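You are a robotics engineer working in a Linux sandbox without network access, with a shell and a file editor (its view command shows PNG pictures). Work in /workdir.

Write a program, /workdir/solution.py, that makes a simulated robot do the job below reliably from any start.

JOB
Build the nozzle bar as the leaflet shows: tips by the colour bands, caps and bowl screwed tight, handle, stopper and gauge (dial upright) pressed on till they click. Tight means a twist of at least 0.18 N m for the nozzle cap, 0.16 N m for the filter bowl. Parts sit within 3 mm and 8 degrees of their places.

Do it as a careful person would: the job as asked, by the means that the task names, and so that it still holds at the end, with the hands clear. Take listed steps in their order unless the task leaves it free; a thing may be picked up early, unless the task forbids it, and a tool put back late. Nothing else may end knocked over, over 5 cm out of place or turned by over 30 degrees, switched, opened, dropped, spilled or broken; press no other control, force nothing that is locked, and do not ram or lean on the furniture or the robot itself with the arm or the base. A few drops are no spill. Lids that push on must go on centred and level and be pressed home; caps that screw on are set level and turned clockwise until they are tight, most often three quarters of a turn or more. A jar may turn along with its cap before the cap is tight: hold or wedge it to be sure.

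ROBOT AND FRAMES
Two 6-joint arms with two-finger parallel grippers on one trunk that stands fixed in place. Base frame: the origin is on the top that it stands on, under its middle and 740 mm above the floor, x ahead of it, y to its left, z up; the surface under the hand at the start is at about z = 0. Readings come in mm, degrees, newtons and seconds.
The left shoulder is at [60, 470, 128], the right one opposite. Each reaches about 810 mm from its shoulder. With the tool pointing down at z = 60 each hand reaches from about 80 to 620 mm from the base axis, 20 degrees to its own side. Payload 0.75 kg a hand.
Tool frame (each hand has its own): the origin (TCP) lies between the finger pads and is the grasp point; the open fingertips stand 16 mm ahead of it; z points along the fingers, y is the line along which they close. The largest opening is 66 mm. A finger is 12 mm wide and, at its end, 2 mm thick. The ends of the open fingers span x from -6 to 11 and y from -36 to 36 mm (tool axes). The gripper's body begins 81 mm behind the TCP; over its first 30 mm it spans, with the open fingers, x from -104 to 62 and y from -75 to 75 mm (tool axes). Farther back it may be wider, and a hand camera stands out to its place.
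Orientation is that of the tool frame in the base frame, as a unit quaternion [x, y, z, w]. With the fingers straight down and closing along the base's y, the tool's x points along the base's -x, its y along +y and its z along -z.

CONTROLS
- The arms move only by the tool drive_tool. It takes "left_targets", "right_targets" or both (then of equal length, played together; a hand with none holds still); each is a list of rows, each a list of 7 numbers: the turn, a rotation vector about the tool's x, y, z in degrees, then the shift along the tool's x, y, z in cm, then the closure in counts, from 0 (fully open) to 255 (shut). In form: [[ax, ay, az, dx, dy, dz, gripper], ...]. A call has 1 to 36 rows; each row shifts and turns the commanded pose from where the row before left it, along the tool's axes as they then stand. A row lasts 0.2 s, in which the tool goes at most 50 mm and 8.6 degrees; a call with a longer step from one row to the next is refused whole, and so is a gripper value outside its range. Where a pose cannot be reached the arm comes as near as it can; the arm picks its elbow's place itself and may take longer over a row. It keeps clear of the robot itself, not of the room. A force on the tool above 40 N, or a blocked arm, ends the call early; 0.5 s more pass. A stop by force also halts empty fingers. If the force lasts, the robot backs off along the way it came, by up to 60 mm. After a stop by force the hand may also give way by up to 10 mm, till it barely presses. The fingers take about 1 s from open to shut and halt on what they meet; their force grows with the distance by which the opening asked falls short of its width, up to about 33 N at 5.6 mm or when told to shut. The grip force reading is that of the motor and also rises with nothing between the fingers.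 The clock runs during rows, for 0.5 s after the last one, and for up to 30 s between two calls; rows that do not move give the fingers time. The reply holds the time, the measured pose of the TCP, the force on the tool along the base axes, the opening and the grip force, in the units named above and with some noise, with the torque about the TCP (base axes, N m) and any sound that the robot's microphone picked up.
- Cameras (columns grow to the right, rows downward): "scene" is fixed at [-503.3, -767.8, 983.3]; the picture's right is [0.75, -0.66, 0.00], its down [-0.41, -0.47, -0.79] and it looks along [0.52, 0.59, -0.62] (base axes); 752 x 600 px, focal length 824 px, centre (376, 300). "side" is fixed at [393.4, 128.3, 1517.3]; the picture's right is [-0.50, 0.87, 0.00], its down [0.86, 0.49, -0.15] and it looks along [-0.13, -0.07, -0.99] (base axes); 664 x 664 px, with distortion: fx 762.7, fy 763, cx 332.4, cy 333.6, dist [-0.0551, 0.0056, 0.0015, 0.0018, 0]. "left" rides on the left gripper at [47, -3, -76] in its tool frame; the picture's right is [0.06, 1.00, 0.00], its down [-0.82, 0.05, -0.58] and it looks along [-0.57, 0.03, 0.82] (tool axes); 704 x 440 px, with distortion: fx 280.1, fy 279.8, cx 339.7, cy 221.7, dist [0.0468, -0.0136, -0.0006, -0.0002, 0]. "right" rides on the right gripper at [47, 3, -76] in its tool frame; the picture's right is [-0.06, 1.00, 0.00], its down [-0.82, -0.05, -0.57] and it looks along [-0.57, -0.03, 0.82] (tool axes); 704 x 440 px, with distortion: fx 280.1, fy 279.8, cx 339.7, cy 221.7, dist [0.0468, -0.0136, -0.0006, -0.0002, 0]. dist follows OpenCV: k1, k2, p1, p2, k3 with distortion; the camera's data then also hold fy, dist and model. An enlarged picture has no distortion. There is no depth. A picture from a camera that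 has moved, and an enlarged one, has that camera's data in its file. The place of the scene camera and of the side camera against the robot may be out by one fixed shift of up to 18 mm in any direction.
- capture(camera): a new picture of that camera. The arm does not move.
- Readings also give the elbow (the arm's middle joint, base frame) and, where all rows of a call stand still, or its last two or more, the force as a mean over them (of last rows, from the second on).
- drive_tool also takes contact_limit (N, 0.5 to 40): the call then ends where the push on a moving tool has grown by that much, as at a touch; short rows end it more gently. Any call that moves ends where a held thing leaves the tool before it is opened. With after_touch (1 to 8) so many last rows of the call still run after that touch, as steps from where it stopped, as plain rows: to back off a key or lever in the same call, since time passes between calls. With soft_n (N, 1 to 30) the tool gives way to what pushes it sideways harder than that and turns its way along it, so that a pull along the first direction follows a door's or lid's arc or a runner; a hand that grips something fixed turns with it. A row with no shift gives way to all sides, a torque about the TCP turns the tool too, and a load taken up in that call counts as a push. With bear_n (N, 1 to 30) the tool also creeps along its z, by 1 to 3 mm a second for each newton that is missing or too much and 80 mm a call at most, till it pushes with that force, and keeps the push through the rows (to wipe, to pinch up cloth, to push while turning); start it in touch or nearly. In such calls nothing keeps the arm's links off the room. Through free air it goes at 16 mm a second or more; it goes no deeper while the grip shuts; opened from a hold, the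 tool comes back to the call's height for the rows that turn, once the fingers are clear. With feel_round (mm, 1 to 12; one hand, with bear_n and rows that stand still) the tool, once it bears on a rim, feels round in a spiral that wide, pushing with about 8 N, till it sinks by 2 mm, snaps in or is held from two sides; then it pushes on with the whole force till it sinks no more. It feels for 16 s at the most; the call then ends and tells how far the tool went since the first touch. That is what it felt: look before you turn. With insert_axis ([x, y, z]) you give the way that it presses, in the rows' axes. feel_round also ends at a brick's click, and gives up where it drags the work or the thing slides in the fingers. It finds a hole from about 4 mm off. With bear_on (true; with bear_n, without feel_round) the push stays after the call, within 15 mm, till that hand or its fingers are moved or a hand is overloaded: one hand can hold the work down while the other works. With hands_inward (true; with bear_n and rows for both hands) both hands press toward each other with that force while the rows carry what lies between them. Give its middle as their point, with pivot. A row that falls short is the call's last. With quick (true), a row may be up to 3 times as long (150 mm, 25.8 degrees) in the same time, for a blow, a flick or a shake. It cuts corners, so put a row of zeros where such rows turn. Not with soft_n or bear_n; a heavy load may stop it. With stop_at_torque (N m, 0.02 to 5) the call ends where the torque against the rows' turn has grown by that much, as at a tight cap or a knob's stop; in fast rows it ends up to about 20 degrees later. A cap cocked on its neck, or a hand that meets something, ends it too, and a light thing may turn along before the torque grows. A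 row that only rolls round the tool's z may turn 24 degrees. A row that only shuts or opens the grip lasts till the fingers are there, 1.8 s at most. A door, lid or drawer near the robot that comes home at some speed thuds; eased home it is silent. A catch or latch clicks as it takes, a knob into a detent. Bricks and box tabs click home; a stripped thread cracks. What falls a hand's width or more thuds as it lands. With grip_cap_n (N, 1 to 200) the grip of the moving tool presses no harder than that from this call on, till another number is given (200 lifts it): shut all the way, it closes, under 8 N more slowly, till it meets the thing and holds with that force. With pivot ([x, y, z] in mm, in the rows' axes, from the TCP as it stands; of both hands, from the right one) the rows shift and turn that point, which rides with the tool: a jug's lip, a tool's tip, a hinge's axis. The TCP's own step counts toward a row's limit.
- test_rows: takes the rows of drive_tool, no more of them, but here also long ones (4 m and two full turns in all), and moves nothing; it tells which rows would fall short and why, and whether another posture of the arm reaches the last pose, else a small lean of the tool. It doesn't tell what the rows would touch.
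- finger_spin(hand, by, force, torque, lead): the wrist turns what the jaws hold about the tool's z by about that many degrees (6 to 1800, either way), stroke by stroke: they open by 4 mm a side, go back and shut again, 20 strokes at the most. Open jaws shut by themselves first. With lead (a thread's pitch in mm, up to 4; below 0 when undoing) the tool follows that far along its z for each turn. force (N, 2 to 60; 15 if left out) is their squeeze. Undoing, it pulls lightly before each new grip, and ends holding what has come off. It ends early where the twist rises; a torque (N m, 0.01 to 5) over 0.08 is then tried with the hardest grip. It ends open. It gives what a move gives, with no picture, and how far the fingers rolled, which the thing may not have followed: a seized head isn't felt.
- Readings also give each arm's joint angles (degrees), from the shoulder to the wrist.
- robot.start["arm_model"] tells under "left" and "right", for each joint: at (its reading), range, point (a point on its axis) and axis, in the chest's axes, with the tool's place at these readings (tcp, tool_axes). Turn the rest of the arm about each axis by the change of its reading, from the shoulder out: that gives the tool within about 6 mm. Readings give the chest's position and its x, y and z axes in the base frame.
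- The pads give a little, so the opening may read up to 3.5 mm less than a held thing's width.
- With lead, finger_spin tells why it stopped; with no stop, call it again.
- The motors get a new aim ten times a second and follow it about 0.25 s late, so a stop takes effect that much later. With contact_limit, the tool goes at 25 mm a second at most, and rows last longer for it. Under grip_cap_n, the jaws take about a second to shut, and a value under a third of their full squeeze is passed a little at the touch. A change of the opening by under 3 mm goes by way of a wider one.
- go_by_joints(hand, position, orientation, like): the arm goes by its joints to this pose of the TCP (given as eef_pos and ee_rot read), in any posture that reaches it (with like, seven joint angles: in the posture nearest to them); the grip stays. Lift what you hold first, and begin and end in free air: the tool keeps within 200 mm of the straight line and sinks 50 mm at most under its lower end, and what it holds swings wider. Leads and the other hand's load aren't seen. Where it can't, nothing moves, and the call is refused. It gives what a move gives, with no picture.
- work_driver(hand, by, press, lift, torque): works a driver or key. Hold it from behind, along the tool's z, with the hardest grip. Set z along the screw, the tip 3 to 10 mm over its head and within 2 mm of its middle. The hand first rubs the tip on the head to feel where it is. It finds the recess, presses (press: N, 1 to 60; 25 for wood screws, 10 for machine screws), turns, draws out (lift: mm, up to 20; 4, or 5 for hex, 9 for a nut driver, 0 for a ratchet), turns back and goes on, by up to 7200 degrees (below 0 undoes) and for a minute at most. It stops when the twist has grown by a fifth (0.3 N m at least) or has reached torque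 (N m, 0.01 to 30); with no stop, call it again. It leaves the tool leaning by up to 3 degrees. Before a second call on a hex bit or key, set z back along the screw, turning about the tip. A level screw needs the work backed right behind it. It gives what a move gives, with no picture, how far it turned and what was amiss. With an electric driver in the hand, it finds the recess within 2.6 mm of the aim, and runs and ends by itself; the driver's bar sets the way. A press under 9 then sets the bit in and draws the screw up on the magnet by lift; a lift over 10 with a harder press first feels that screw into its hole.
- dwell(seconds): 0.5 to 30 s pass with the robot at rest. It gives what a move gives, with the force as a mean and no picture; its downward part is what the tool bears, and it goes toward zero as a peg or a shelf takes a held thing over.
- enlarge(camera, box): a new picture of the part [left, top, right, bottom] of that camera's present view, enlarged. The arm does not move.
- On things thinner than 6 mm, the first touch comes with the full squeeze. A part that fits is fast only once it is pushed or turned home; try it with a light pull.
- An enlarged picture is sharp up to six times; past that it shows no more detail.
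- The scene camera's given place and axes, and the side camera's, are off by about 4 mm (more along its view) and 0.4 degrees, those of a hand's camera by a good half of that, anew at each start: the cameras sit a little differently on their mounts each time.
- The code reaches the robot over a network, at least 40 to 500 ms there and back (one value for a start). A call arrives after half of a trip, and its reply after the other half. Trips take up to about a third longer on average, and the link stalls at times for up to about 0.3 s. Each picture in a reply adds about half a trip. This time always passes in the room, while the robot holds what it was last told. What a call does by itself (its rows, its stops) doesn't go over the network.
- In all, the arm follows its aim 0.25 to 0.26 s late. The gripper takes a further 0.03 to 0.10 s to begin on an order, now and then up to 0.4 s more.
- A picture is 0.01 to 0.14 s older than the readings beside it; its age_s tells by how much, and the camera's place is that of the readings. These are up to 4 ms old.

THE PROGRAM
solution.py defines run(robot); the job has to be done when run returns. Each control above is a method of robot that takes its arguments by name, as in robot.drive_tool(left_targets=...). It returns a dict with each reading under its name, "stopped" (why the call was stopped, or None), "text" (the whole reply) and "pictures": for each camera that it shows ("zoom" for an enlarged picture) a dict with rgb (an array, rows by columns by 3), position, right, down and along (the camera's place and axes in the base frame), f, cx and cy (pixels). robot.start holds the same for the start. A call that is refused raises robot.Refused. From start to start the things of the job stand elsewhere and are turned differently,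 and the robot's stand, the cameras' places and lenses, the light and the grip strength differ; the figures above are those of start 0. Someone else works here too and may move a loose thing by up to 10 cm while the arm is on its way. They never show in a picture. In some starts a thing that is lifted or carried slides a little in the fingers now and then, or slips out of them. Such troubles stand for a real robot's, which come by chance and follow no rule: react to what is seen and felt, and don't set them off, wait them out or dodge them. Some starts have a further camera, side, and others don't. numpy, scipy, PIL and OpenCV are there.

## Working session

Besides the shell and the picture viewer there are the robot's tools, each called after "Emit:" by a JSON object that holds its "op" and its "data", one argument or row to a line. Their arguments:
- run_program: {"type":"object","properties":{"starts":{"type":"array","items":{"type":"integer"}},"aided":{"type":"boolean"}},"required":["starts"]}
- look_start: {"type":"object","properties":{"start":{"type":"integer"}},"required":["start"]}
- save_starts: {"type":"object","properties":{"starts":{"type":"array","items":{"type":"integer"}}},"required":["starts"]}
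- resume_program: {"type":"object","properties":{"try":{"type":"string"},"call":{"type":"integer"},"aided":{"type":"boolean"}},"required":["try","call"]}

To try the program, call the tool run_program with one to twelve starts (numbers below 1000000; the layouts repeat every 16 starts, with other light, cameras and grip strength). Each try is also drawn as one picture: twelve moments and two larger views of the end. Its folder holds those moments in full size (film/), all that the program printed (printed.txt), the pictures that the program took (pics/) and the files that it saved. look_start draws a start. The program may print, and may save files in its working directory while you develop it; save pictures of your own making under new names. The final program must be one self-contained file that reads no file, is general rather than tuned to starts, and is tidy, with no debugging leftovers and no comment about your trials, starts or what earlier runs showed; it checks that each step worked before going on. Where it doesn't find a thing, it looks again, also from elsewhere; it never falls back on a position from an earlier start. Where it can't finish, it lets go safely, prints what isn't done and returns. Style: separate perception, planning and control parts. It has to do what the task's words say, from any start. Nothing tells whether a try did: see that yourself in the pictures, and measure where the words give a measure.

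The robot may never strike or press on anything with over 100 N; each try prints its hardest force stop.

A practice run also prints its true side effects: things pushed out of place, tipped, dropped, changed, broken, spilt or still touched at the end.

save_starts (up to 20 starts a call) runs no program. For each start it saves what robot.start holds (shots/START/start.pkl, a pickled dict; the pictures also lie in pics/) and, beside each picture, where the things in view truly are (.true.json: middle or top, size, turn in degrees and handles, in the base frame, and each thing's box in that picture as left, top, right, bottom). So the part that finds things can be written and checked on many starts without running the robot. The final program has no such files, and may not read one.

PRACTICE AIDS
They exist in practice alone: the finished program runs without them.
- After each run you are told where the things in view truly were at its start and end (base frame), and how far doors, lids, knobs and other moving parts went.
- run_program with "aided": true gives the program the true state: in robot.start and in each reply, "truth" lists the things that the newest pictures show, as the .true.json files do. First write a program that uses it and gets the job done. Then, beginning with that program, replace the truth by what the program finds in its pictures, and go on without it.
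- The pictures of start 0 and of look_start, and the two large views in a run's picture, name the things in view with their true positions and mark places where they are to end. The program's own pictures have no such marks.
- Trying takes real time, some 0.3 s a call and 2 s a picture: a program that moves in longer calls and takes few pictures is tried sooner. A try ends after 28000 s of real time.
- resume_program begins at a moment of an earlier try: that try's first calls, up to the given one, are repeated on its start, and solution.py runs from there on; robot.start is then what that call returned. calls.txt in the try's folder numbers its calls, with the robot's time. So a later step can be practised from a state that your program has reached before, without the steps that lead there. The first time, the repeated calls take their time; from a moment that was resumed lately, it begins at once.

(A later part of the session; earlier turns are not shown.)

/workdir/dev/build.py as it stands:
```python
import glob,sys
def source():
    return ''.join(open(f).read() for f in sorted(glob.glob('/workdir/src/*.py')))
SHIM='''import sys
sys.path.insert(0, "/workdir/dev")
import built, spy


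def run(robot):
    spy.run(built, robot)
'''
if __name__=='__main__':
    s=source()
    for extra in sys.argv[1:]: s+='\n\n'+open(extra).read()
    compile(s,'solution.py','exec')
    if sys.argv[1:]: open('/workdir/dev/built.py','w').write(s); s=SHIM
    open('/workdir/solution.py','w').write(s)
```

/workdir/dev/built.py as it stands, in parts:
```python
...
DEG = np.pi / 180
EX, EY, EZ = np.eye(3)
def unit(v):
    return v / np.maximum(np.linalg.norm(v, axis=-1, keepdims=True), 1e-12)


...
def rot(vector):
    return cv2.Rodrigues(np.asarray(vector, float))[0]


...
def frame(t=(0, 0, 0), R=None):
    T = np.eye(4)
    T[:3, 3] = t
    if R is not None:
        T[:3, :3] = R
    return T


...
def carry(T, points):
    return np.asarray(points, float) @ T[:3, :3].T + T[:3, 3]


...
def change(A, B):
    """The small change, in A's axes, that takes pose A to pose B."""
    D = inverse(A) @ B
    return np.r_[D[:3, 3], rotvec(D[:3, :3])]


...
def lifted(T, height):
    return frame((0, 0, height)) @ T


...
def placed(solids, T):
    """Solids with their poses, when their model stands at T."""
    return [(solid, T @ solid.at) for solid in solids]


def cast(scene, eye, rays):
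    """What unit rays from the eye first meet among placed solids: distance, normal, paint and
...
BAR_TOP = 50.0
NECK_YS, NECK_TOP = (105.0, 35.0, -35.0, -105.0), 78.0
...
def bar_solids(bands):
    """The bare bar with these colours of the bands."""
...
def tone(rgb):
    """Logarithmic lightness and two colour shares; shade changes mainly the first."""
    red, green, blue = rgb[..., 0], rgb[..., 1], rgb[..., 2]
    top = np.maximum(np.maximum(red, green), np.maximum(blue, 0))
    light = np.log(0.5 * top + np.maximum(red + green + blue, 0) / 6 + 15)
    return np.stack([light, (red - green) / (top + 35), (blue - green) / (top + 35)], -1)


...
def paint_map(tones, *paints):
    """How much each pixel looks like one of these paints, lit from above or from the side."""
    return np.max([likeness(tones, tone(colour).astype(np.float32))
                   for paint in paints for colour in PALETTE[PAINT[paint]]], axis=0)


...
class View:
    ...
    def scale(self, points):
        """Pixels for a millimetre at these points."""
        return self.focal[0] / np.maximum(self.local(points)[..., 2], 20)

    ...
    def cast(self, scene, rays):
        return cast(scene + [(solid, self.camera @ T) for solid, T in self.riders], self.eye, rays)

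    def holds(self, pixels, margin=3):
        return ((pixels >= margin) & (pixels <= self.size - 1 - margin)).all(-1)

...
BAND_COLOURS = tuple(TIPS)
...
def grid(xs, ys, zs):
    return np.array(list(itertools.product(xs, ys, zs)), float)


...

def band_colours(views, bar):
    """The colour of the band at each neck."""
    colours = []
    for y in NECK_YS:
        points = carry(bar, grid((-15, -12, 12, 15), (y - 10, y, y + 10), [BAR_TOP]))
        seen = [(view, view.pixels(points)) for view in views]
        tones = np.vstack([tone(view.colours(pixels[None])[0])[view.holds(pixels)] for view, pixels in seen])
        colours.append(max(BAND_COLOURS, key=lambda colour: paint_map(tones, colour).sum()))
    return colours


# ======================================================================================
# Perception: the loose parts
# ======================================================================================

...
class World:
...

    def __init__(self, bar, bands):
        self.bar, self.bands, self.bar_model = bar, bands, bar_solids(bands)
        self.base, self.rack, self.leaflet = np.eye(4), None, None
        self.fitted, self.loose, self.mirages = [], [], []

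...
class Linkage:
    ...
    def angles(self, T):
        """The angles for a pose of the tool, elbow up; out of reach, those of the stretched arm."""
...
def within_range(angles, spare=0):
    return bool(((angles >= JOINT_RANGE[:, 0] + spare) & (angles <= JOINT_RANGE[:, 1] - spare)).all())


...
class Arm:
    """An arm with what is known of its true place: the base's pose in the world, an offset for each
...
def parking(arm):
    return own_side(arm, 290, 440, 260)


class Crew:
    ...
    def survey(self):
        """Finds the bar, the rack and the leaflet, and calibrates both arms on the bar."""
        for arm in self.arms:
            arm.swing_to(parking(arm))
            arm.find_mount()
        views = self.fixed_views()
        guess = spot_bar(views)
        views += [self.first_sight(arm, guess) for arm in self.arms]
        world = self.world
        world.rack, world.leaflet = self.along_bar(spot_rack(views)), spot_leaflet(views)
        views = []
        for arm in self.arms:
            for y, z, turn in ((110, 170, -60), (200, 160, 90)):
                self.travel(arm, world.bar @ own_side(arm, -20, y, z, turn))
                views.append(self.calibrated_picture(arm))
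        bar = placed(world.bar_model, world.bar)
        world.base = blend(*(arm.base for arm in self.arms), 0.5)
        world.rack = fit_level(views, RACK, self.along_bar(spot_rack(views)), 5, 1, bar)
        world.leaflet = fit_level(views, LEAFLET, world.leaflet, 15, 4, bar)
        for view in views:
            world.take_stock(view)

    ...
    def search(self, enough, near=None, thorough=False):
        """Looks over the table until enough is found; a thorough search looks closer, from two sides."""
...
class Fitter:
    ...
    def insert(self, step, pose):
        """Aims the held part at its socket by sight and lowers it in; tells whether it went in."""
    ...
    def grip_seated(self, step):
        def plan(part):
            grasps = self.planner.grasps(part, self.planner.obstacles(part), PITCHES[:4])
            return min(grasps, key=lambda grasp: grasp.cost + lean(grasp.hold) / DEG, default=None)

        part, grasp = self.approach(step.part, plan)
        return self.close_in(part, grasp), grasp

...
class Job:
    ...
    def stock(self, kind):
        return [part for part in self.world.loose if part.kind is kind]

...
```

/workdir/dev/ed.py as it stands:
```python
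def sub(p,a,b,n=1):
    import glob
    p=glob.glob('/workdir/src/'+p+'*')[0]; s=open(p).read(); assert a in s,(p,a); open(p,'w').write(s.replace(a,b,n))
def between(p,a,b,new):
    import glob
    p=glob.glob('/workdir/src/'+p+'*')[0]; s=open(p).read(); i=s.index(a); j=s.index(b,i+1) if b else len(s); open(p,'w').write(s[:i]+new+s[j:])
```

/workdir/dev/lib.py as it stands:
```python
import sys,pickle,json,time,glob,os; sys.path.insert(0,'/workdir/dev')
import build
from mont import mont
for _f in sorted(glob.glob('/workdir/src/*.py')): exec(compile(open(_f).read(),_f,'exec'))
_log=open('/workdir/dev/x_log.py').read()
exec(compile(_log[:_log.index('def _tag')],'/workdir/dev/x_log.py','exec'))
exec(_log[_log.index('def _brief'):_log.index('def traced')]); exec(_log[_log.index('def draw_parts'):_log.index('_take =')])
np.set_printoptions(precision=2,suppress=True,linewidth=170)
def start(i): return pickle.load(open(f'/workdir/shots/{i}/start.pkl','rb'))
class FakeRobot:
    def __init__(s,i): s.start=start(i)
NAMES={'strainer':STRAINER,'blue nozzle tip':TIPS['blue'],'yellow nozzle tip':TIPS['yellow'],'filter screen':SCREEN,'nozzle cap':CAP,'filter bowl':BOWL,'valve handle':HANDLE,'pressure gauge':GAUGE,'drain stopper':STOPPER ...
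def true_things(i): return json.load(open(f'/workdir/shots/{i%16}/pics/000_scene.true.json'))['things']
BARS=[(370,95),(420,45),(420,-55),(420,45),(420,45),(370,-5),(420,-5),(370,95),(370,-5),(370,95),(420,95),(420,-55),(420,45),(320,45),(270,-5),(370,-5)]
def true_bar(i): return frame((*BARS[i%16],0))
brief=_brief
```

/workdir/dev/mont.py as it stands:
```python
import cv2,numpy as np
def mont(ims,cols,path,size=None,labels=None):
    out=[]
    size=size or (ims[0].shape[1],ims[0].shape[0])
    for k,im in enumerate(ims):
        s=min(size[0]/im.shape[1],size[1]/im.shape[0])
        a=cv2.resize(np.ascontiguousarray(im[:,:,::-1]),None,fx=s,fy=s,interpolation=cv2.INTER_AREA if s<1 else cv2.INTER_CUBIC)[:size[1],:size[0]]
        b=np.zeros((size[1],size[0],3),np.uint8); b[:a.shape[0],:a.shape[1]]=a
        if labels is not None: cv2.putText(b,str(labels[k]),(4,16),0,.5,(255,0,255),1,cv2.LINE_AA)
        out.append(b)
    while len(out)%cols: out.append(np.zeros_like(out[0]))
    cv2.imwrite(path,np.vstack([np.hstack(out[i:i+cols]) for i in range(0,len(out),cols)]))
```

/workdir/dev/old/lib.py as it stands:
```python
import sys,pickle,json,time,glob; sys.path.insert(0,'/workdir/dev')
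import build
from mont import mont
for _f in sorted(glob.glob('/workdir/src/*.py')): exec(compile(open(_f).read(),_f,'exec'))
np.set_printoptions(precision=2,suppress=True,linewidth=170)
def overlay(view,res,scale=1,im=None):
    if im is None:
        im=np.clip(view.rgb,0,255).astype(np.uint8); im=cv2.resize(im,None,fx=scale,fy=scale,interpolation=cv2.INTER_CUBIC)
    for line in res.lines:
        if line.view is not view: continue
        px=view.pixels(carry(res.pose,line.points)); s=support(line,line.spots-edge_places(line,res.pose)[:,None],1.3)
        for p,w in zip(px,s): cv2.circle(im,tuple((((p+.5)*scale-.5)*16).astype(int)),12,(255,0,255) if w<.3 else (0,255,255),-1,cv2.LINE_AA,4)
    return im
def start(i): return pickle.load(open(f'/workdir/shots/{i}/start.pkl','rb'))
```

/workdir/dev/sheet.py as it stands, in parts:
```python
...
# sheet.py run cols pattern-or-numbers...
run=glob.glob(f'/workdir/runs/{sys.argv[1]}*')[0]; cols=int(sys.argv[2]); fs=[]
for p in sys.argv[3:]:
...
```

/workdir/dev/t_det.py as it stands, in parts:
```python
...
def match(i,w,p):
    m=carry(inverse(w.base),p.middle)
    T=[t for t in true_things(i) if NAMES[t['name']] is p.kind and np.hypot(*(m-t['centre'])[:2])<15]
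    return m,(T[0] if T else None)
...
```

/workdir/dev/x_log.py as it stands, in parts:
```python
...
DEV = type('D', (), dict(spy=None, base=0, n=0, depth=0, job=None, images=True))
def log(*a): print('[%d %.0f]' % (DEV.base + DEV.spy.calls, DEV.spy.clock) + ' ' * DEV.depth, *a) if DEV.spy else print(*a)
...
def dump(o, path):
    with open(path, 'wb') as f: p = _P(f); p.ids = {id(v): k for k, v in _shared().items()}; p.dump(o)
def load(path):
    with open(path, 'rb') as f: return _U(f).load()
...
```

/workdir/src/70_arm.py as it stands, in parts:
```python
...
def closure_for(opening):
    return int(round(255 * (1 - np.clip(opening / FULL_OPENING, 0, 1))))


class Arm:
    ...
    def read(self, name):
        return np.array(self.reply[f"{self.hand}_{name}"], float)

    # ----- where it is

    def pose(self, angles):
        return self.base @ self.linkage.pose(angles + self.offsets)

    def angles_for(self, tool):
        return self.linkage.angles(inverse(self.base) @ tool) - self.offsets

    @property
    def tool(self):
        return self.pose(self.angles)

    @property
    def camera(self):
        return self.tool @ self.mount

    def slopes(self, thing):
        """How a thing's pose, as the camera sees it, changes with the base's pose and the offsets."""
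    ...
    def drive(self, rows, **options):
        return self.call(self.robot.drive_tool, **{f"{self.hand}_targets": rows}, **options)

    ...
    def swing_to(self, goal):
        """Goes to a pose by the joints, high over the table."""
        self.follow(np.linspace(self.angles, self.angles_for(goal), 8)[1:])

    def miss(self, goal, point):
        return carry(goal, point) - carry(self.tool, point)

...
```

```bash
cd /workdir; grep -n "ADVANCE" runs/017_start0/log.txt | awk '{printf "%s %s %s %s %s; ", $1,$2,$5,$6,$7}'; echo; awk '/ADVANCE strainer 1/{c++} c==1||c==2' runs/017_start0/log.txt | cut -c1-200 | head -75
```

```text
99:[49 120] strainer 1 setbacks; 113:[58 140] strainer 1 setbacks; 148:[80 175] strainer 2 setbacks; 183:[116 225] strainer 3 setbacks; 219:[144 284] strainer 4 setbacks; 257:[173 352] blue tip 1; 294:[211 425] yellow tip 2; 330:[239 480] yellow tip 3; 366:[273 545] yellow tip 4; 701:[431 916] yellow tip 4; 1038:[588 1285] nozzle cap 1; 1074:[610 1321] nozzle cap 1; 1091:[626 1422] nozzle cap 2; 1109:[637 1438] nozzle cap 2; 1127:[648 1453] nozzle cap 2; 1146:[660 1470] nozzle cap 2; 1165:[671 1485] nozzle cap 2; 1184:[682 1501] nozzle cap 2; 1202:[693 1516] nozzle cap 2; 1220:[704 1531] nozzle cap 2; 1239:[715 1547] nozzle cap 3; 1276:[744 1598] nozzle cap 3; 1295:[760 1813] filter screen setbacks; 1331:[789 1873] filter bowl setbacks; 1367:[817 1918] filter bowl setbacks; 1384:[830 2048] valve handle setbacks; 1412:[850 2090] valve handle setbacks; 1452:[881 2142] stopper setbacks 0; 1492:[911 2191] pressure gauge setbacks; 
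[49 120] ==== ADVANCE strainer 1 setbacks 0
[49 120] pick strainer@[ 96.5 152.9  -0.4] t0.1 y0.0 strainer 1
[49 120]  approach strainer@[ 96.5 152.9  -0.4] t0.1 y0.0 function
[49 120]   choose_grasp G(left lean0 w20 o35 c0.0) 
[49 120]   move right [ 290. -440.  260.] t180.0 y180.0
[50 128]   move left [ 96.9 150.4  90.6] t180.0 y99.1 None
[53 133]   stock 052 0.6s 19 new ['strainer@[ 27.1 187.6  -0.4] t0.2 y0.0'] lost ['strainer@[ 96.5 152.9  -0.4] t0.1 y0.0']
[54 133]   examine 053 None moved None 
strainer 1: the strainer isn't where it was
[54 133] recover strainer 1
[55 137]  look_at [ 96.5 152.9   0. ] 170
[55 137]   move left [ 96.5 175.4 170. ] t180.0 y90.0 None
[58 140]   fit 054_calibrated_picture score 0.43 n 109 chg [-0.6 -0.9 -0.7  0.1  0.  -0.2]
[58 140]   stock 055 0.3s 19 new [] lost []
[58 140] ==== ADVANCE strainer 1 setbacks 1
[58 140] pick strainer@[ 27.1 187.6  -0.4] t0.2 y0.0 strainer 1
[58 140]  approach strainer@[ 27.1 187.6  -0.4] t0.2 y0.0 function
[58 140]   choose_grasp G(left lean0 w20 o35 c0.0) 
[58 140]   move left [ 26.5 185.1  90.6] t179.8 y70.7 None
[61 144]   stock 056 0.3s 19 new [] lost []
[62 144]   examine 057 strainer@[ 27.5 187.8  -1. ] t0.5 y-0.3 moved [ 0.3  0.1 -0.6] 
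[62 144]   choose_grasp G(left lean0 w20 o35 c0.1) 
[62 144]   => approach (strainer@[ 27.5 187.8  -1. ] t0.5 y-0.3, G(left lean0 w20 o35 c0.1))
[62 144]  close_in strainer@[ 27.5 187.8  -1. ] t0.5 y-0.3 G(left lean0 w20 o35 c0.1)
[65 149]   fit 058_pinpoint score 0.56 n 187 chg [-0.7 -0.4 -0.2  0.3 -0.3  0.1]
[66 150]   settle miss [ 0.5 -0.4  0.7] F [ 0.1 -0.4  0.9] 
[67 152]   settle miss [ 0.4 -0.7  0.1] F [-0.3 -1.7  0.9] 
[68 154]   grip F [ 0.4 -0.2  5. ] z 39.6 open 18.4    
[68 154]   => close_in strainer@[ 26.9 187.4  -1.2] t0.9 y-0.2
[70 156]  fit 059_see_load score 0.38 n 189 chg [-0.4 -0.9 -0.6 -1.4  0.9  0.1]
[70 156]  fit 060_see_load score 0.38 n 190 chg [-0.4 -1.  -0.6 -1.6  1.   0.5]
[70 156] choose_placing P(True [360. 190.  54.] t0.0 y113.6 c0.4) 
[70 156] insert strainer 1 [360. 190.  54.] t0.0 y113.6
[70 156]  move left [362.  189.9 137.3] t178.5 y-175.7 strainer@[ 0.9 -0.1 41.4] t178.5 y70.7
[72 162]  fit 061_see_load score 0.41 n 192 chg [-0.  -0.  -0.   0.   0.1 -0. ]
[72 162]  fit 062_see_load score 0.41 n 192 chg [-0.  -0.  -0.   0.   0.1 -0. ]
[72 162]  fit 063_sight_socket score 0.53 n 813 chg [ 2.  -0.1  1.  -0.2 -0.4 -0. ]
[74 166]  settle miss [-0.   0.3 -0.6] F [0.9 0.1 1. ] 
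[75 166]  fit 064_see_load score 0.38 n 193 chg [ 0.   0.1  0.   0.1 -0.   0. ]
[75 166]  fit 065_see_load score 0.38 n 193 chg [ 0.   0.1  0.   0.1 -0.   0. ]
[75 166]  fit 066_sight_socket score 0.51 n 874 chg [ 2.6 -0.   1.3 -0.2 -0.4  0.1]
[75 166]  settle miss [ 0.4  0.3 -0.3] F [0.9 0.1 1. ] 
[77 171]  => insert True
[77 171] release
[79 175]  => release strainer@[362.1 190.5  56. ] t0.7 y113.7
[79 175] inspect left strainer 1 strainer@[362.1 190.5  56. ] t0.7 y113.7
[80 175]  fit 067_inspect score 0.50 n 833 chg [ 2.4 -0.3  1.1 -0.3 -0.4  0. ]
[80 175]  fit 068_inspect score 0.49 n 153 chg [ 0.5 -0.2 -0.3 -0.   0.  -0. ]
[80 175]  fit 069_inspect score 0.48 n 154 chg [ 0.1 -0.  -1.7 -0.3 -0.3  0. ]
[80 175] ==== ADVANCE strainer 2 setbacks 0
[80 175] pick strainer@[443.6  66.6  -0.9] t0.2 y-0.0 strainer 2
[80 175]  approach strainer@[443.6  66.6  -0.9] t0.2 y-0.0 function
[80 175]   choose_grasp G(left lean0 w20 o35 c0.1) 
[80 175]   move left [446.1  66.3  90.1] t179.8 y-179.7 None
[83 181]   stock 070 0.3s 18 new [] lost []
[84 181]   examine 071 strainer@[444.8  66.6  -0.1] t0.2 y-0.0 moved [-0.2  0.   0.1] 
[84 181]   choose_grasp G(left lean0 w20 o35 c0.1) 
[84 181]   => approach (strainer@[444.8  66.6  -0.1] t0.2 y-0.0, G(left lean0 w20 o35 c0.1))
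[84 181]  close_in strainer@[444.8  66.6  -0.1] t0.2 y-0.0 G(left lean0 w20 o35 c0.1)
[87 185]   fit 072_pinpoint score 0.50 n 187 chg [0.7 0.3 0.6 0.4 0.4 0.1]
[89 188]   settle miss [ 0.2 -0.4  2. ] F [-5.1  4.3 -0.3] 
[95 196]   settle miss [ 0.2 -1.2 -2.6] F [-1.8  1.9 -1.2] 
[96 198]   grip F [-2.3  2.8 -0.6] z 44.1 open 17.3    
[96 198]   => close_in strainer@[445.5  66.9   0.4] t0.5 y0.1
[98 200]  fit 073_see_load score 0.43 n 176 chg [ 0.6  0.1  0.8 -0.1 -1.3  0.1]
[98 200]  fit 074_see_load score 0.43 n 176 chg [ 0.6  0.1  1.1 -0.1 -1.5  0.5]
[98 200] choose_placing P(True [360. 120.  54.] t0.0 y-2.4 c0.1) 
[98 200] insert strainer 2 [360. 120.  54.] t0.0 y-2.4
[98 200]  move left [362.  119.7 138.8] t178.3 y177.7 strainer@[ 0.8  0.1 42.8] t178.3 y-179.9
[100 203]  fit 075_see_load score 0.31 n 176 chg [-0.1 -0.   0.1 -0.1  0.1 -0. ]
[100 203]  fit 076_see_load score 0.31 n 176 chg [-0.1 -0.   0.1 -0.1  0.1 -0.1]
[100 203]  fit 077_sight_socket score 0.54 n 885 chg [ 3.   0.7 -0.1  0.  -0.4  0.1]
[105 210]  settle miss [0.5 0.3 1.7] F [-0.5 -0.4  1.5] 
[106 210]  fit 078_see_load score 0.29 n 176 chg [-0.1  0.   0.1  0.1  0.1  0. ]
[106 210]  fit 079_see_load score 0.29 n 176 chg [-0.1  0.1  0.1  0.1  0.1  0.1]
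```

```bash
cd /workdir && cat > dev/lg.py <<'EOF'
import sys,glob,re
# lg.py run from to [-a]
run=glob.glob(f'/workdir/runs/{sys.argv[1]}*')[0]; a,b=int(sys.argv[2]),int(sys.argv[3]); n=0; last=''
for l in open(run+'/log.txt'):
    m=re.match(r'\[(\d+) ',l)
    if m: n=int(m.group(1))
    if not a<=n<=b: continue
    l=re.sub(r' +',' ',l.strip()).replace('[ ','[').replace(' ]',']').replace('nozzle ','').replace('filter ','').replace('pressure ','').replace('valve ','')
    if '-a' not in sys.argv and (re.search(r'\] (approach|=> approach|pick|close_in|release$|inspect|insert|=> look_at|calibrate|=> insert True)',l) or 'new [] lost []' in l or 'calibrated_picture' in l or ('see_load' in l and 'see_load' in last) or re.search(r'move \w+ \[290',l)): last=''; continue
    last=l; print(l[:190])
EOF
python3 dev/lg.py 017_start0 610 648; echo; python3 dev/lg.py 017_start0 817 940
```

```text
[610 1321] fit 457_inspect score 0.45 n 659 chg [1.3 0.3 0.1 -0.1 -0.5 0.]
[610 1321] fit 458_inspect score 0.47 n 291 chg [0.3 -0.2 -1.2 -0.3 -0.3 0.]
[610 1321] fit 459_inspect score 0.47 n 291 chg [-0.1 -0.1 -0.2 -0.4 -0.2 0.]
[610 1321] ==== ADVANCE cap 1 setbacks 0
[610 1321] screw cap 1
[610 1321] move left [360.8 190.2 146.7] t179.8 y-175.7 None
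[614 1326] fit 460_pinpoint score 0.45 n 303 chg [1. -0. 0.1 -0.3 -0.3 0.]
[615 1327] settle miss [0.2 -0.6 0.5] F [0.6 0. 1.5]
[621 1335] settle miss [-0. 1.1 -0.9] F [0.8 -1.4 0.3]
[622 1337] grip F [2.4 -1.7 1.5] z 97.7 open 30.2
[622 1337] => close_in cap@[361.3 190.3 72.8] t0.9 y26.4
[623 1381] spin F [-1.1 0.6 -0.8] z 91.3 open 47.5 720.00
[624 1420] spin F [0.6 -0.8 -0.3] z 88.5 open 47.5 the twist at the wrist rose to the torque asked for 324.00
[626 1422] fit 461_inspect score 0.42 n 296 chg [-1.7 -1. 0.6 -0.3 0.3 -0.2]
[626 1422] fit 462_inspect score 0.54 n 293 chg [-0.2 -0. -6.9 -0. 0.4 0.1]
[626 1422] fit 463_inspect score 0.52 n 297 chg [-2.1 0.5 1.1 0.6 2. 5.9]
[626 1422] ==== ADVANCE cap 2 setbacks 0
[626 1422] choose_grasp G(left lean0 w32 o47 c0.0)
[626 1422] move left [208.3 443.5 74.5] t179.9 y84.5 None
[630 1427] examine 465 cap@[209.2 445.3 -0.4] t0.4 y-0.0 moved [0.1 -0. 0.4]
[630 1427] choose_grasp G(left lean0 w32 o47 c0.1)
[632 1431] fit 466_pinpoint score 0.45 n 335 chg [0.1 0.5 0.1 0. -0.2 0.1]
[632 1431] settle miss [-0.7 0.5 -3.6] F [0.2 -0.8 0.9]
cap 2: the fingers meet something over the cap
[633 1433] recover cap 2
[634 1435] look_at [208.5 444. 0.] 170
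[634 1435] move left [208.5 466.5 170.] t180.0 y90.0 None
[637 1438] stock 468 0.6s 14 new ['blue tip@[290.3 -118.5 -0.7] t0.0 y-0.0'] lost []
[637 1438] ==== ADVANCE cap 2 setbacks 1
[637 1438] choose_grasp G(left lean0 w32 o47 c0.1)
[637 1438] move left [209.3 444.8 73.6] t179.9 y85.0 None
[641 1443] examine 470 cap@[209.2 445.7 -0.2] t0.3 y-0.0 moved [-0. 0.5 0.1]
[641 1443] choose_grasp G(left lean0 w32 o47 c0.0)
[643 1446] fit 471_pinpoint score 0.45 n 333 chg [-0.1 0.2 -0.2 -0. 0.1 -0.]
[643 1446] settle miss [-0. 0.9 -5.3] F [0.5 0.4 1.1]
cap 2: the fingers meet something over the cap
[644 1448] recover cap 2
[645 1450] look_at [209.2 445.3 0.] 170
[645 1450] move left [209.2 467.8 170.] t180.0 y90.0 None
[648 1453] ==== ADVANCE cap 2 setbacks 2
[648 1453] choose_grasp G(left lean0 w32 o47 c0.1)
[648 1453] move left [209. 445.3 73.8] t179.8 y85.1 None

[817 1918] fit 547_inspect score 0.48 n 387 chg [1.5 0.2 -0. -0. -0.2 0.1]
[817 1918] fit 548_inspect score 0.27 n 293 chg [-0. -0.1 -0.3 0.3 -0.5 -0.]
[817 1918] fit 549_inspect score 0.32 n 284 chg [3.5 1. 0.6 1.3 -3.7 -0.]
[817 1918] ==== ADVANCE bowl setbacks 0
[817 1918] screw bowl
[817 1918] move left [354.6 331.8 164.6] t174.0 y157.4 None
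[821 1926] fit 550_pinpoint score 0.29 n 286 chg [1.1 -0.9 -0.2 -1.7 -0.6 -8.4]
[823 1930] settle miss [-0.4 0.1 0.5] F [0.7 -0.7 1.2]
[825 1933] settle miss [0.3 -0. 0.2] F [0.2 -0.8 2.1]
[826 1935] grip F [0.7 -0.4 2.5] z 114.2 open 47.9
[826 1935] => close_in bowl@[364.3 326.8 62.9] t6.1 y-40.2
[827 1991] spin F [1.3 -1.9 0.2] z 104.6 open 65.9 720.00
[828 2046] spin F [0.3 0. -0.7] z 103.1 open 65.9 the twist at the wrist rose to the torque asked for 372.00
[830 2048] fit 551_inspect score 0.66 n 141 chg [-0.6 0.5 -1.1 0.1 0.3 0.1]
[830 2048] fit 552_inspect score 0.29 n 289 chg [0.2 -0.1 -6.5 -0.2 0. 0.1]
[830 2048] fit 553_inspect score 0.31 n 293 chg [-4.7 -0. -1. 0.4 4.8 0.1]
[830 2048] ==== ADVANCE handle setbacks 0
[830 2048] choose_grasp G(right lean4 w22 o37 c2.5) (1.8s)
[831 2056] move right [414.8 -156.7 69.5] t176.0 y-151.2 None
[835 2062] examine 555 handle@[406.2 -160.4 -0.3] t1.1 y131.1 moved [0.4 0.2 -0.9]
[835 2062] choose_grasp G(right lean8 w22 o37 c2.6) (1.7s)
[838 2068] fit 556_pinpoint score 0.30 n 229 chg [0. 0.2 0.1 0.8 0.2 -0.1]
[838 2068] settle miss [0.1 -1.4 -4.6] F [-4. -2.8 -0.5]
[840 2072] settle miss [-0.7 0.4 -0.1] F [0.3 -0.4 2.9]
[841 2073] grip F [-0.6 -1.9 4.8] z 19.8 open 20.2
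[841 2073] => close_in handle@[406. -160.5 -0.3] t1.6 y131.0
[843 2076] fit 557_see_load score 0.37 n 230 chg [0.1 0.1 -0.1 0.5 -0.3 0.3]
[843 2076] choose_placing P(False [130. -80. 0.] t0.0 y180.0 c7.6) (1.5s)
[843 2076] set_down [130. -80. 0.] t0.0 y180.0
[843 2076] move right [130.8 -76.2 45.3] t172.6 y-102.4 handle@[1.3 0. 20.7] t172.6 y77.7
[846 2082] fit 559_see_load score 0.36 n 231 chg [-0.1 -0.1 -0.3 -0. 0.1 0.3]
[847 2084] settle miss [-0.8 0.2 1.2] F [0.3 1.1 1.7]
[850 2090] => release handle@[130.2 -79.1 -1.5] t0.2 y179.9
[850 2090] => set_down True
[850 2090] ==== ADVANCE handle setbacks 0
[850 2090] choose_grasp G(left lean0 w22 o37 c0.1)
[851 2095] move left [130. -82. 70.5] t180.0 y90.0 None
[854 2102] stock 562 0.5s 10 new [] lost ['blue tip@[290.3 -118.5 -0.7] t0.0 y-0.0']
[855 2102] examine 563 handle@[129.6 -81.3 -1.3] t0.7 y1.3 moved [-0.1 -0.4 -0.5]
[855 2102] choose_grasp G(left lean1 w22 o37 c0.1)
[858 2107] fit 564_pinpoint score 0.33 n 235 chg [0. 0.1 0.7 0.5 -0.3 -0.2]
[860 2110] settle miss [-0.5 0.7 2.1] F [-0.6 4.8 1.1]
[861 2112] settle miss [0.3 0.9 0.4] F [-0.7 1.8 2.7]
[862 2113] grip F [-2.1 4.5 2.] z 17.8 open 20.9
[862 2113] => close_in handle@[129.6 -81.2 -0.6] t1.3 y1.2
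[864 2115] fit 565_see_load score 0.31 n 246 chg [0.1 0.2 -1.1 0.9 0.1 0.3]
[864 2115] choose_placing P(True [360. 255. 67.] t0.0 y0.0 c0.3)
[864 2115] move left [359.8 253.4 116.] t178.8 y89.1 handle@[2. 0.1 19.5] t178.8 y89.1
[866 2121] fit 567_see_load score 0.25 n 254 chg [0. 0.1 0. -0.3 -0. -0.2]
[866 2121] fit 569_sight_socket score 0.34 n 125 chg [-0.1 2.3 -0.1 0.2 -0. -0.]
[868 2124] settle miss [-0.1 0.2 1.1] F [0.8 -0.9 0.1]
[869 2124] fit 570_see_load score 0.26 n 252 chg [-0. -0. 0. -0.2 0. 0.]
[869 2124] fit 572_sight_socket score 0.48 n 182 chg [0.1 -0.8 0.5 -0.2 0. -0.1]
[874 2131] settle miss [0.1 0.2 0.8] F [-0.8 0.6 -0.1]
[876 2134] press left
[877 2136] shift F [-2.5 1.8 11.6] z 82.9 open 20.9 heard: snap
[878 2138] shift F [-0.2 0.1 6.6] z 82.9 open 20.9 heard: snap
[878 2138] => press True
[880 2142] => release handle@[360.1 254.3 63.4] t0.1 y0.2
[881 2142] fit 573_inspect score 0.45 n 229 chg [-0.1 -1.4 0.5 -0.3 0. -0.]
[881 2142] fit 574_inspect score 0.40 n 217 chg [0. 0.2 -3.7 0.8 -0.2 -0.1]
[881 2142] fit 575_inspect score 0.39 n 220 chg [-0. -0. -0.3 1.2 -0.4 -0.1]
[881 2142] ==== ADVANCE stopper setbacks 0
[881 2142] choose_grasp G(right lean0 w19 o34 c0.0)
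[882 2147] move right [235.4 36.6 89.] t180.0 y-125.3 None
[886 2154] examine 577 stopper@[234.2 34.9 6.] t0.0 y-0.0 moved [0. 0. 0.]
[886 2154] choose_grasp G(right lean0 w19 o34 c0.0)
[889 2158] fit 578_pinpoint score 0.80 n 292 chg [1.7 0.2 -1.2 -0. -0.2 0.1]
[890 2160] settle miss [0.4 -1. -1.5] F [-0.9 1. 1.1]
[891 2162] settle miss [0.4 -0.3 0.6] F [-0.5 0.4 5.]
[892 2163] grip F [0.8 -0.2 4.9] z 37.4 open 17.3
[892 2163] => close_in stopper@[236. 35.1 4.8] t0.2 y0.1
[894 2165] fit 579_see_load score 0.27 n 135 chg [0.7 1. -0. 0.9 -0.9 -0.]
[894 2165] choose_placing P(True [360. -155. 56.] t0.0 y-53.8 c0.2)
[894 2165] move right [361.6 -155.1 117.2] t178.8 y-179.2 stopper@[1. 0. 32.6] t178.8 y-125.4
[896 2170] fit 581_see_load score 0.30 n 137 chg [-0. -0. 0.1 0.2 -0.2 -0.]
[896 2170] fit 583_sight_socket score 0.37 n 489 chg [0.5 0.7 0.3 0.1 -0.2 0.1]
[898 2173] settle miss [-0.3 0.3 1.4] F [1.8 0.7 1.2]
[899 2173] fit 584_see_load score 0.29 n 150 chg [0. -0.1 0.2 -0.2 -0.2 -0.1]
[899 2173] fit 586_sight_socket score 0.32 n 459 chg [1.5 -0.3 -0.8 -0.4 -0.4 -0.1]
[904 2180] settle miss [0.7 -0.4 -0.3] F [-0.9 -0.7 -0.4]
[906 2183] press right
[907 2185] shift F [-2.3 -2.8 11.2] z 85.6 open 17.3 heard: snap
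[908 2187] shift F [0.6 -1.4 5.2] z 85.6 open 17.3 heard: snap
[908 2187] => press True
[910 2191] => release stopper@[361.5 -154.4 53.4] t0.6 y-53.8
[911 2191] fit 587_inspect score 0.37 n 482 chg [1. 0.6 0.3 0.1 -0.4 0.1]
[911 2191] fit 588_inspect score 0.44 n 143 chg [0.2 -0. -1.3 0.2 -1. -0.]
[911 2191] fit 589_inspect score 0.46 n 140 chg [0.2 -0.3 1.2 1.5 -1.5 0.]
[911 2191] ==== ADVANCE gauge setbacks 0
[911 2191] choose_grasp G(right lean0 w44 o59 c1.0)
[911 2191] move right [315.7 40.2 90.2] t180.0 y-177.5 None
[915 2198] examine 591 gauge@[313.8 39.9 0.7] t0.1 y5.5 moved [-0. 0.1 0.] True
[915 2198] choose_grasp G(right lean0 w44 o59 c0.9)
[917 2203] fit 592_pinpoint score 0.59 n 342 chg [0.1 0.1 0.2 -0. 0.1 -0.1]
[918 2205] settle miss [0.9 -0.3 -0.6] F [-1.8 -4.4 -0.6]
[922 2210] settle miss [-0.3 0.1 -0.9] F [0.7 0. -2.]
[923 2212] grip F [1.3 2.1 0.3] z 42.8 open 42.5 heard: snap
[923 2212] => close_in gauge@[313.8 40. 0.9] t0.0 y5.4
[925 2215] fit 593_see_load score 0.46 n 400 chg [0.9 -0.1 0.5 0. -0.1 0.]
[925 2215] choose_placing P(True [360. -90. 56.] t0.0 y0.0 c0.0)
[925 2215] move right [362.1 -90.1 126.1] t179.9 y177.0 gauge@[2.1 -0. 41.4] t179.9 y177.0
[927 2218] fit 595_see_load score 0.55 n 403 chg [-0. 0. -0. 0. 0.1 0.]
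[927 2218] fit 597_sight_socket score 0.22 n 554 chg [0.4 0.6 0.7 0.2 -0.1 0.1]
[929 2222] settle miss [-0.1 -0.1 -1.2] F [0.7 -0.1 0.2]
[930 2222] fit 598_see_load score 0.54 n 403 chg [0. 0. 0. -0. -0. -0.]
[930 2222] fit 600_sight_socket score 0.24 n 531 chg [0.8 0.4 1.6 0.3 -0.1 -0.]
[930 2222] settle miss [0.1 -0.4 -0.8] F [0.7 -0.1 0.2]
[932 2226] press right
[933 2227] shift F [1.3 -0.6 10.4] z 96.4 open 42.5 heard: snap
[934 2229] shift F [0.8 1.3 6.7] z 96.4 open 42.5 heard: snap
[934 2229] => press True
[936 2234] => release gauge@[361.1 -89.7 55.] t0.5 y0.6
[937 2234] fit 601_inspect score 0.23 n 562 chg [0.7 0.5 0.7 0.2 0. -0.1]
[937 2234] fit 602_inspect score 0.70 n 328 chg [0. -0.2 -1.8 0. 0.1 0.]
[937 2234] fit 603_inspect score 0.70 n 328 chg [-0.5 -0.1 -0.5 0.1 0.6 0.]
Not done: yellow tip 4, cap 2, cap 4
```

```bash
cd /workdir && grep -n "ADVANCE" runs/017_start5/log.txt | awk '{printf "%s %s %s %s; ", $1,$5,$6,$7}' | cut -d';' -f10-; grep -E "spin|=> close_in nozzle|feel_in" runs/017_start5/log.txt | cut -c1-150
```

```text
 1029:[574 nozzle cap 1; 1067:[602 nozzle cap 1; 1084:[613 nozzle cap 2; 1120:[637 nozzle cap 2; 1136:[646 nozzle cap 3; 1173:[675 nozzle cap 3; 1192:[687 filter screen setbacks; 1228:[715 filter bowl setbacks; 1263:[747 filter bowl setbacks; 1280:[758 valve handle setbacks; 1322:[793 valve handle setbacks; 1341:[803 valve handle setbacks; 1356:[809 valve handle setbacks; 1370:[815 valve handle setbacks; 1716:[984 stopper setbacks 0; 1754:[1016 pressure gauge setbacks; 
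[74 158]  feel_in F [-0.3 -0.5  0.9] z 96.5 open 17.1  stopped in row 3 (left hand): it sank and bears again, or is held from two sides; the commanded
[77 178]  feel_in F [-3.2  4.4  9.5] z 96.6 open 17.1    
[110 236]  feel_in F [-10.4   6.5   5.9] z 96.8 open 17.1    
[140 282]  feel_in F [-0.5 -1.4 -0.5] z 98.4 open 18.5  stopped in row 3 (right hand): it sank and bears again, or is held from two sides; the command
[143 304]  feel_in F [-4.7 -5.7  8.1] z 98.4 open 18.5    
[167 351]  feel_in F [-0.4  4.5  3.1] z 96.0 open 18.5    
[583 1115]   => close_in nozzle cap@[188.3 361.4  -0.5] t0.6 y0.0
[595 1138]  feel_in F [-0.3  0.1  1.5] z 101.3 open 30.8  stopped in row 3 (left hand): it sank and bears again, or is held from two sides; the comman
[598 1153]  feel_in F [-0.8 -0.6  2.3] z 101.6 open 30.8  stopped in row 3 (left hand): it sank and bears again, or is held from two sides; the comman
[609 1167]   => close_in nozzle cap@[360.8 105.3  72.9] t0.7 y20.2
[610 1211]  spin F [-2.6  2.   0.5] z 90.7 open 48.3   720.00 
[611 1274]  spin F [ 1.3 -1.   0.2] z 82.2 open 65.5  the twist at the wrist rose to the torque asked for 426.00 
[621 1288]   => close_in nozzle cap@[ 55.7 257.    0.1] t0.6 y-0.0
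[633 1322]  feel_in F [ 2.9 -4.6 -2.2] z 96.5 open 30.1    
[643 1334]   => close_in nozzle cap@[360.5  35.   72.8] t0.6 y93.9
[644 1417]  spin F [-1.7  3.2 -1.2] z 42.1 open 66.1  the twist at the wrist rose to the torque asked for 561.00 
[656 1437]   => close_in nozzle cap@[ 103.1 -177.    -1.3] t0.7 y0.0
[671 1467]  feel_in F [-0.5  0.7 -1.9] z 96.7 open 30.8  stopped in row 3 (right hand): it sank and bears again, or is held from two sides; the comman
[681 1479]   => close_in nozzle cap@[360.6 -35.7  72.4] t0.9 y-70.6
[682 1543]  spin F [-1.1 -1.5 -0.3] z 97.7 open 47.2   516.00 
[683 1606]  spin F [1.2 2.1 1.8] z 99.8 open 46.5   480.00 
[684 1675]  spin F [1.9 2.2 0.1] z 94.1 open 66.1   182.00 
[685 1747]  spin F [-0.4  1.2 -0.4] z 73.8 open 65.5  the twist at the wrist rose to the torque asked for 31.00 
[755 1887]  spin F [-0.5  0.9  0.4] z 108.4 open 66.1   720.00 
[756 1926]  spin F [ 1.   0.1 -1.2] z 107.4 open 65.5  the twist at the wrist rose to the torque asked for 334.00 
[1037 2534]  feel_in F [1.5 1.1 1.1] z 94.6 open 42.3 heard: snap stopped in row 3 (right hand): it sank and bears again, or is held from two sides; t
```

```bash
cd /workdir && python3 dev/lg.py 017_start5 637 647;  python3 dev/lg.py 017_start5 676 687; python3 dev/lg.py 017_start5 67 80 | grep -v fit
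```

```text
[637 1326] fit 477_inspect score 0.24 n 542 chg [0.9 0.6 -0.3 0.2 -0.3 0.]
[637 1326] fit 478_inspect score 0.45 n 285 chg [0. -0.1 -0.8 -0.3 0.1 0.]
[637 1326] fit 479_inspect score 0.45 n 284 chg [0.7 0.6 0.4 0.5 -1.3 0.]
[637 1326] ==== ADVANCE cap 2 setbacks 0
[637 1326] screw cap 2
[637 1326] move left [360.6 35. 147.2] t180.0 y169.9 None
[641 1330] fit 480_pinpoint score 0.44 n 309 chg [-0.1 -0.4 -0.3 -0.3 0.1 0.]
[641 1330] settle miss [-0.5 0.2 -1.6] F [3.2 -3.9 1.4]
[642 1332] settle miss [-0.6 0.3 -0.8] F [2.8 -4. 1.1]
[643 1334] grip F [2. -3.8 0.9] z 95.1 open 29.7
[643 1334] => close_in cap@[360.5 35. 72.8] t0.6 y93.9
[644 1417] spin F [-1.7 3.2 -1.2] z 42.1 open 66.1 the twist at the wrist rose to the torque asked for 561.00
[646 1419] fit 481_inspect score 0.16 n 269 chg [-0.2 -0. 0.6 0. -0. 0.]
[646 1419] fit 482_inspect score 0.35 n 407 chg [-0.3 -0.2 -3.9 0. 0.2 -0.]
[646 1419] fit 483_inspect score 0.35 n 404 chg [-0.4 0.6 2.6 0.7 0.1 -0.]
[646 1419] ==== ADVANCE cap 3 setbacks 0
[646 1419] choose_grasp G(right lean0 w32 o47 c0.1)
[647 1424] move right [101.9 -178.6 72.8] t179.8 y-100.6 None
[679 1476] fit 498_pinpoint score 0.41 n 318 chg [0.6 -0. 0.1 0.2 -0.2 -0.1]
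[679 1476] settle miss [-0.5 -0. -5.7] F [0.9 0.3 1.1]
[680 1478] settle miss [0.8 0.2 1.1] F [-1. -0.7 -0.1]
[681 1479] grip F [-1.3 -1.7 3.2] z 95.2 open 30.8
[681 1479] => close_in cap@[360.6 -35.7 72.4] t0.9 y-70.6
[682 1543] spin F [-1.1 -1.5 -0.3] z 97.7 open 47.2 516.00
[683 1606] spin F [1.2 2.1 1.8] z 99.8 open 46.5 480.00
[684 1675] spin F [1.9 2.2 0.1] z 94.1 open 66.1 182.00
[685 1747] spin F [-0.4 1.2 -0.4] z 73.8 open 65.5 the twist at the wrist rose to the torque asked for 31.00
[687 1749] fit 499_inspect score 0.27 n 239 chg [-0.8 -0.1 0.7 0.1 0.1 0.2]
[687 1749] fit 500_inspect score 0.32 n 328 chg [-0.5 0.1 -7.4 0.1 0.1 4.1]
[687 1749] fit 501_inspect score 0.32 n 326 chg [-1.4 -0.9 -0.8 -0.9 0.8 -4.2]
[687 1749] ==== ADVANCE screen setbacks 0
[687 1749] choose_grasp G(left lean0 w24 o39 c0.2)
[71 150] settle miss [-0.4 0.3 -0.8] F [-0.8 0.7 -0.9]
[72 150] settle miss [-0.4 0.4 -0.9] F [-0.8 0.7 -0.9]
[74 158] feel_in F [-0.3 -0.5 0.9] z 96.5 open 17.1 stopped in row 3 (left hand): it sank and bears again, or is held from two sides; the commanded pose is now the measured one
[77 178] feel_in F [-3.2 4.4 9.5] z 96.6 open 17.1
[80 183] => release strainer@[362.6 104.2 58.3] t0.8 y11.3
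```

View /workdir/runs/017_start5/film.png

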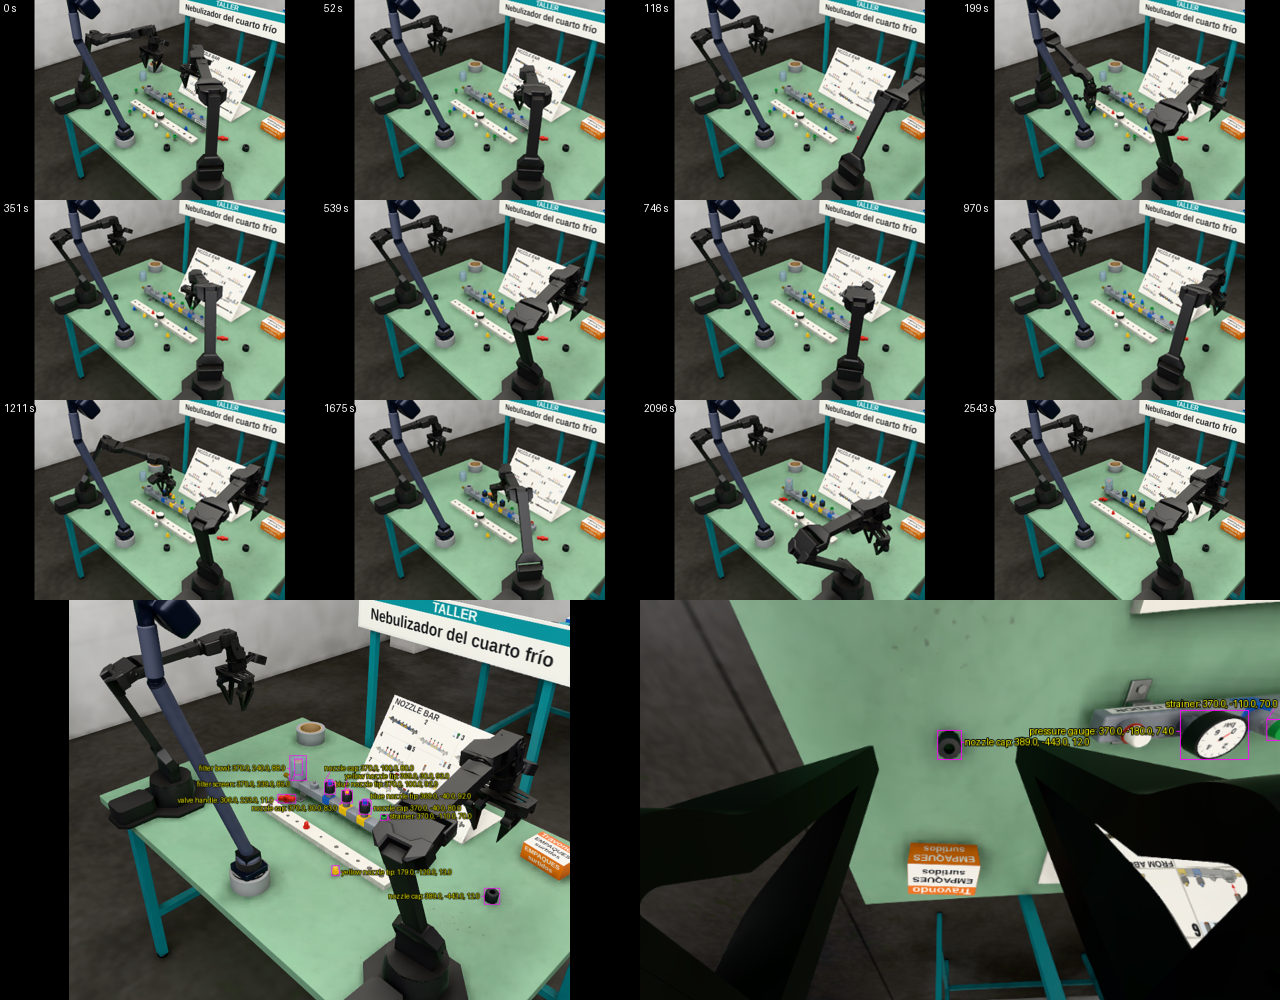

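```bash
cd /workdir && python3 - <<'EOF'
import sys; sys.path.insert(0,'/workdir/dev')
from ed import *
between('50','def band_colours(',None,'''def band_colours(views, bar):
    """The colour of the band at each neck, from the points of it that nothing hides."""
    scene, colours = placed(bar_solids(["grey"] * len(NECK_YS)), bar), []
    for y in NECK_YS:
        points = carry(bar, grid((-12, -8, 8, 12), (y - 11, y + 11), [BAR_TOP]))
        votes = np.zeros(len(BAND_COLOURS))
        for view in views:
            pixels, sights = view.pixels(points), points - view.eye
            clear = view.holds(pixels) & (view.cast(scene, unit(sights))[0] > np.linalg.norm(sights, axis=1) - 3)
            tones = tone(view.colours(pixels[None]))[0]
            votes += [paint_map(tones, colour) @ (clear * view.scale(points)) for colour in BAND_COLOURS]
        colours.append(BAND_COLOURS[votes.argmax()])
    return colours
''')
sub('57','''    def __init__(self, bar, bands):
        self.bar, self.bands, self.bar_model = bar, bands, bar_solids(bands)
''','''    def __init__(self, bar, bands):
        self.bar = bar
        self.set_bands(bands)
''')
sub('57','''    @property
    def furniture''','''    def set_bands(self, bands):
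        self.bands, self.bar_model = bands, bar_solids(bands)

    @property
    def furniture''')
sub('75','''        bar = placed(world.bar_model, world.bar)
''','''        world.set_bands(band_colours(views, world.bar))
        bar = placed(world.bar_model, world.bar)
''')
EOF
cat > dev/t_band.py <<'EOF'
from lib import *
for d in sorted(glob.glob('../runs/01[567]_*')):
    data=[load(f) for f in sorted(glob.glob(d+'/f*stock.pkl'))[:4]]; w=data[0][0]; print(d[8:],[b[0] for b in w.bands],[b[0] for b in band_colours([v for _,v in data],w.bar)])
EOF
(cd dev; python3 t_band.py)
cat > dev/x_spin.py <<'EOF'
_steps = job_steps
def job_steps(bands):
    s = _steps(bands); return [[s[0][1]], [s[1][1]], [s[2][1]]]
_follow = Arm.follow
def follow(s, path, stride=35., **k):
    r = _follow(s, path, stride, **k)
    log('   follow %.0f miss' % stride, s.miss(s.pose(path[-1]), (0, 0, 0)), 'q', (path[-1] - s.angles) / DEG * 10, 'F', s.read('contact_force'), r or '')
    return r
Arm.follow = follow
def st(arm, w): log(w, 'roll %.1f' % (arm.angles[5] / DEG), 'Tz %.3f' % (arm.read('wrist_torque') @ arm.tool[:3, 2]), 'F', arm.read('contact_force'), arm.tool[:3, 3], 'open %.1f' % arm.opening, arm.sounds, arm.reply['stopped'] or '')
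def screw(s, step):
    part, grasp = s.grip_seated(step); arm = grasp.arm; dump(s, 'fitter.pkl')
    print(' ', arm.reply['text']); st(arm, 'start'); o = closure_for(42)
    arm.drive([[0, 0, 0, 0, 0, 0, o]] + [[0, 0, -20, 0, 0, 0, o]] * 3); st(arm, 'back')
    for k in range(16):
        r = arm.drive([[0, 0, 0, 0, 0, 0, 255]] + [[0, 0, 20, 0, 0, .2 * 20 / 360, 255]] * 6 + [[0, 0, 0, 0, 0, 0, 255]] * 2, stop_at_torque=.12); st(arm, 'turn')
        if r['stopped']: break
        arm.drive([[0, 0, 0, 0, 0, 0, o]] + [[0, 0, -20, 0, 0, 0, o]] * 6); st(arm, 'back')
    print(' ', arm.reply['text'])
    for k in range(30):
        arm.drive([[0, 0, 2, 0, 0, 0, 255]] + [[0, 0, 0, 0, 0, 0, 255]] * 3); st(arm, 'step')
        if 'crack' in arm.sounds: break
    raise SystemExit
Fitter.screw = screw
_run2 = run
def run(robot):
    if robot.start['left_joint angles'][0] != robot.start['left_joint angles'][0]: return
    return _run2(robot)
EOF
cat > dev/x_rows.py <<'EOF'
def run(robot):
    DEV.spy = robot; arm = Arm(robot, 'left'); arm.swing_to(parking(arm))
    for x, y in ((219, 457), (200, 457), (240, 457), (92, 333), (6, 192), (60, 110), (110, 0)):
        out = []
        for turn in range(0, 360, 45):
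            goal = frame((x, y, 24), rot(EZ * turn * DEG) @ np.diag([-1, 1, -1]))
            if not within_range(arm.angles_for(goal)): out.append('-'); continue
            rows, T = [], arm.tool
            for P in (lifted(goal, 100), goal):
                d = change(T, P); rows.append([*map(float, d[3:] / DEG), *map(float, d[:3] / 10), 0]); T = P
            r = robot.test_rows(left_targets=rows); out.append('%d: %s' % (turn, r['text'][:230]))
        print(' ', x, y, *out, sep='\n  ')
    print(' ', r.keys(), {k: v for k, v in r.items() if k != 'text'})
EOF
python3 dev/build.py dev/x_log.py dev/x_rows.py
```

```text
015_start0 ['b', 'y', 'y', 'y'] ['b', 'y', 'y', 'b']
015_start9 ['b', 'y', 'y', 'y'] ['b', 'y', 'y', 'b']
016_start11 ['b', 'y', 'y', 'b'] ['b', 'y', 'y', 'b']
016_start12 ['b', 'y', 'y', 'y'] ['b', 'y', 'y', 'b']
016_start13 ['b', 'y', 'y', 'y'] ['b', 'y', 'y', 'b']
016_start14 ['b', 'y', 'y', 'b'] ['b', 'y', 'y', 'b']
016_start5 ['b', 'y', 'b', 'b'] ['b', 'y', 'y', 'b']
016_start6 ['b', 'y', 'b', 'b'] ['b', 'y', 'y', 'b']
017_start0 ['b', 'y', 'y', 'y'] ['b', 'y', 'y', 'b']
017_start5 ['b', 'y', 'b', 'b'] ['b', 'y', 'y', 'b']
```

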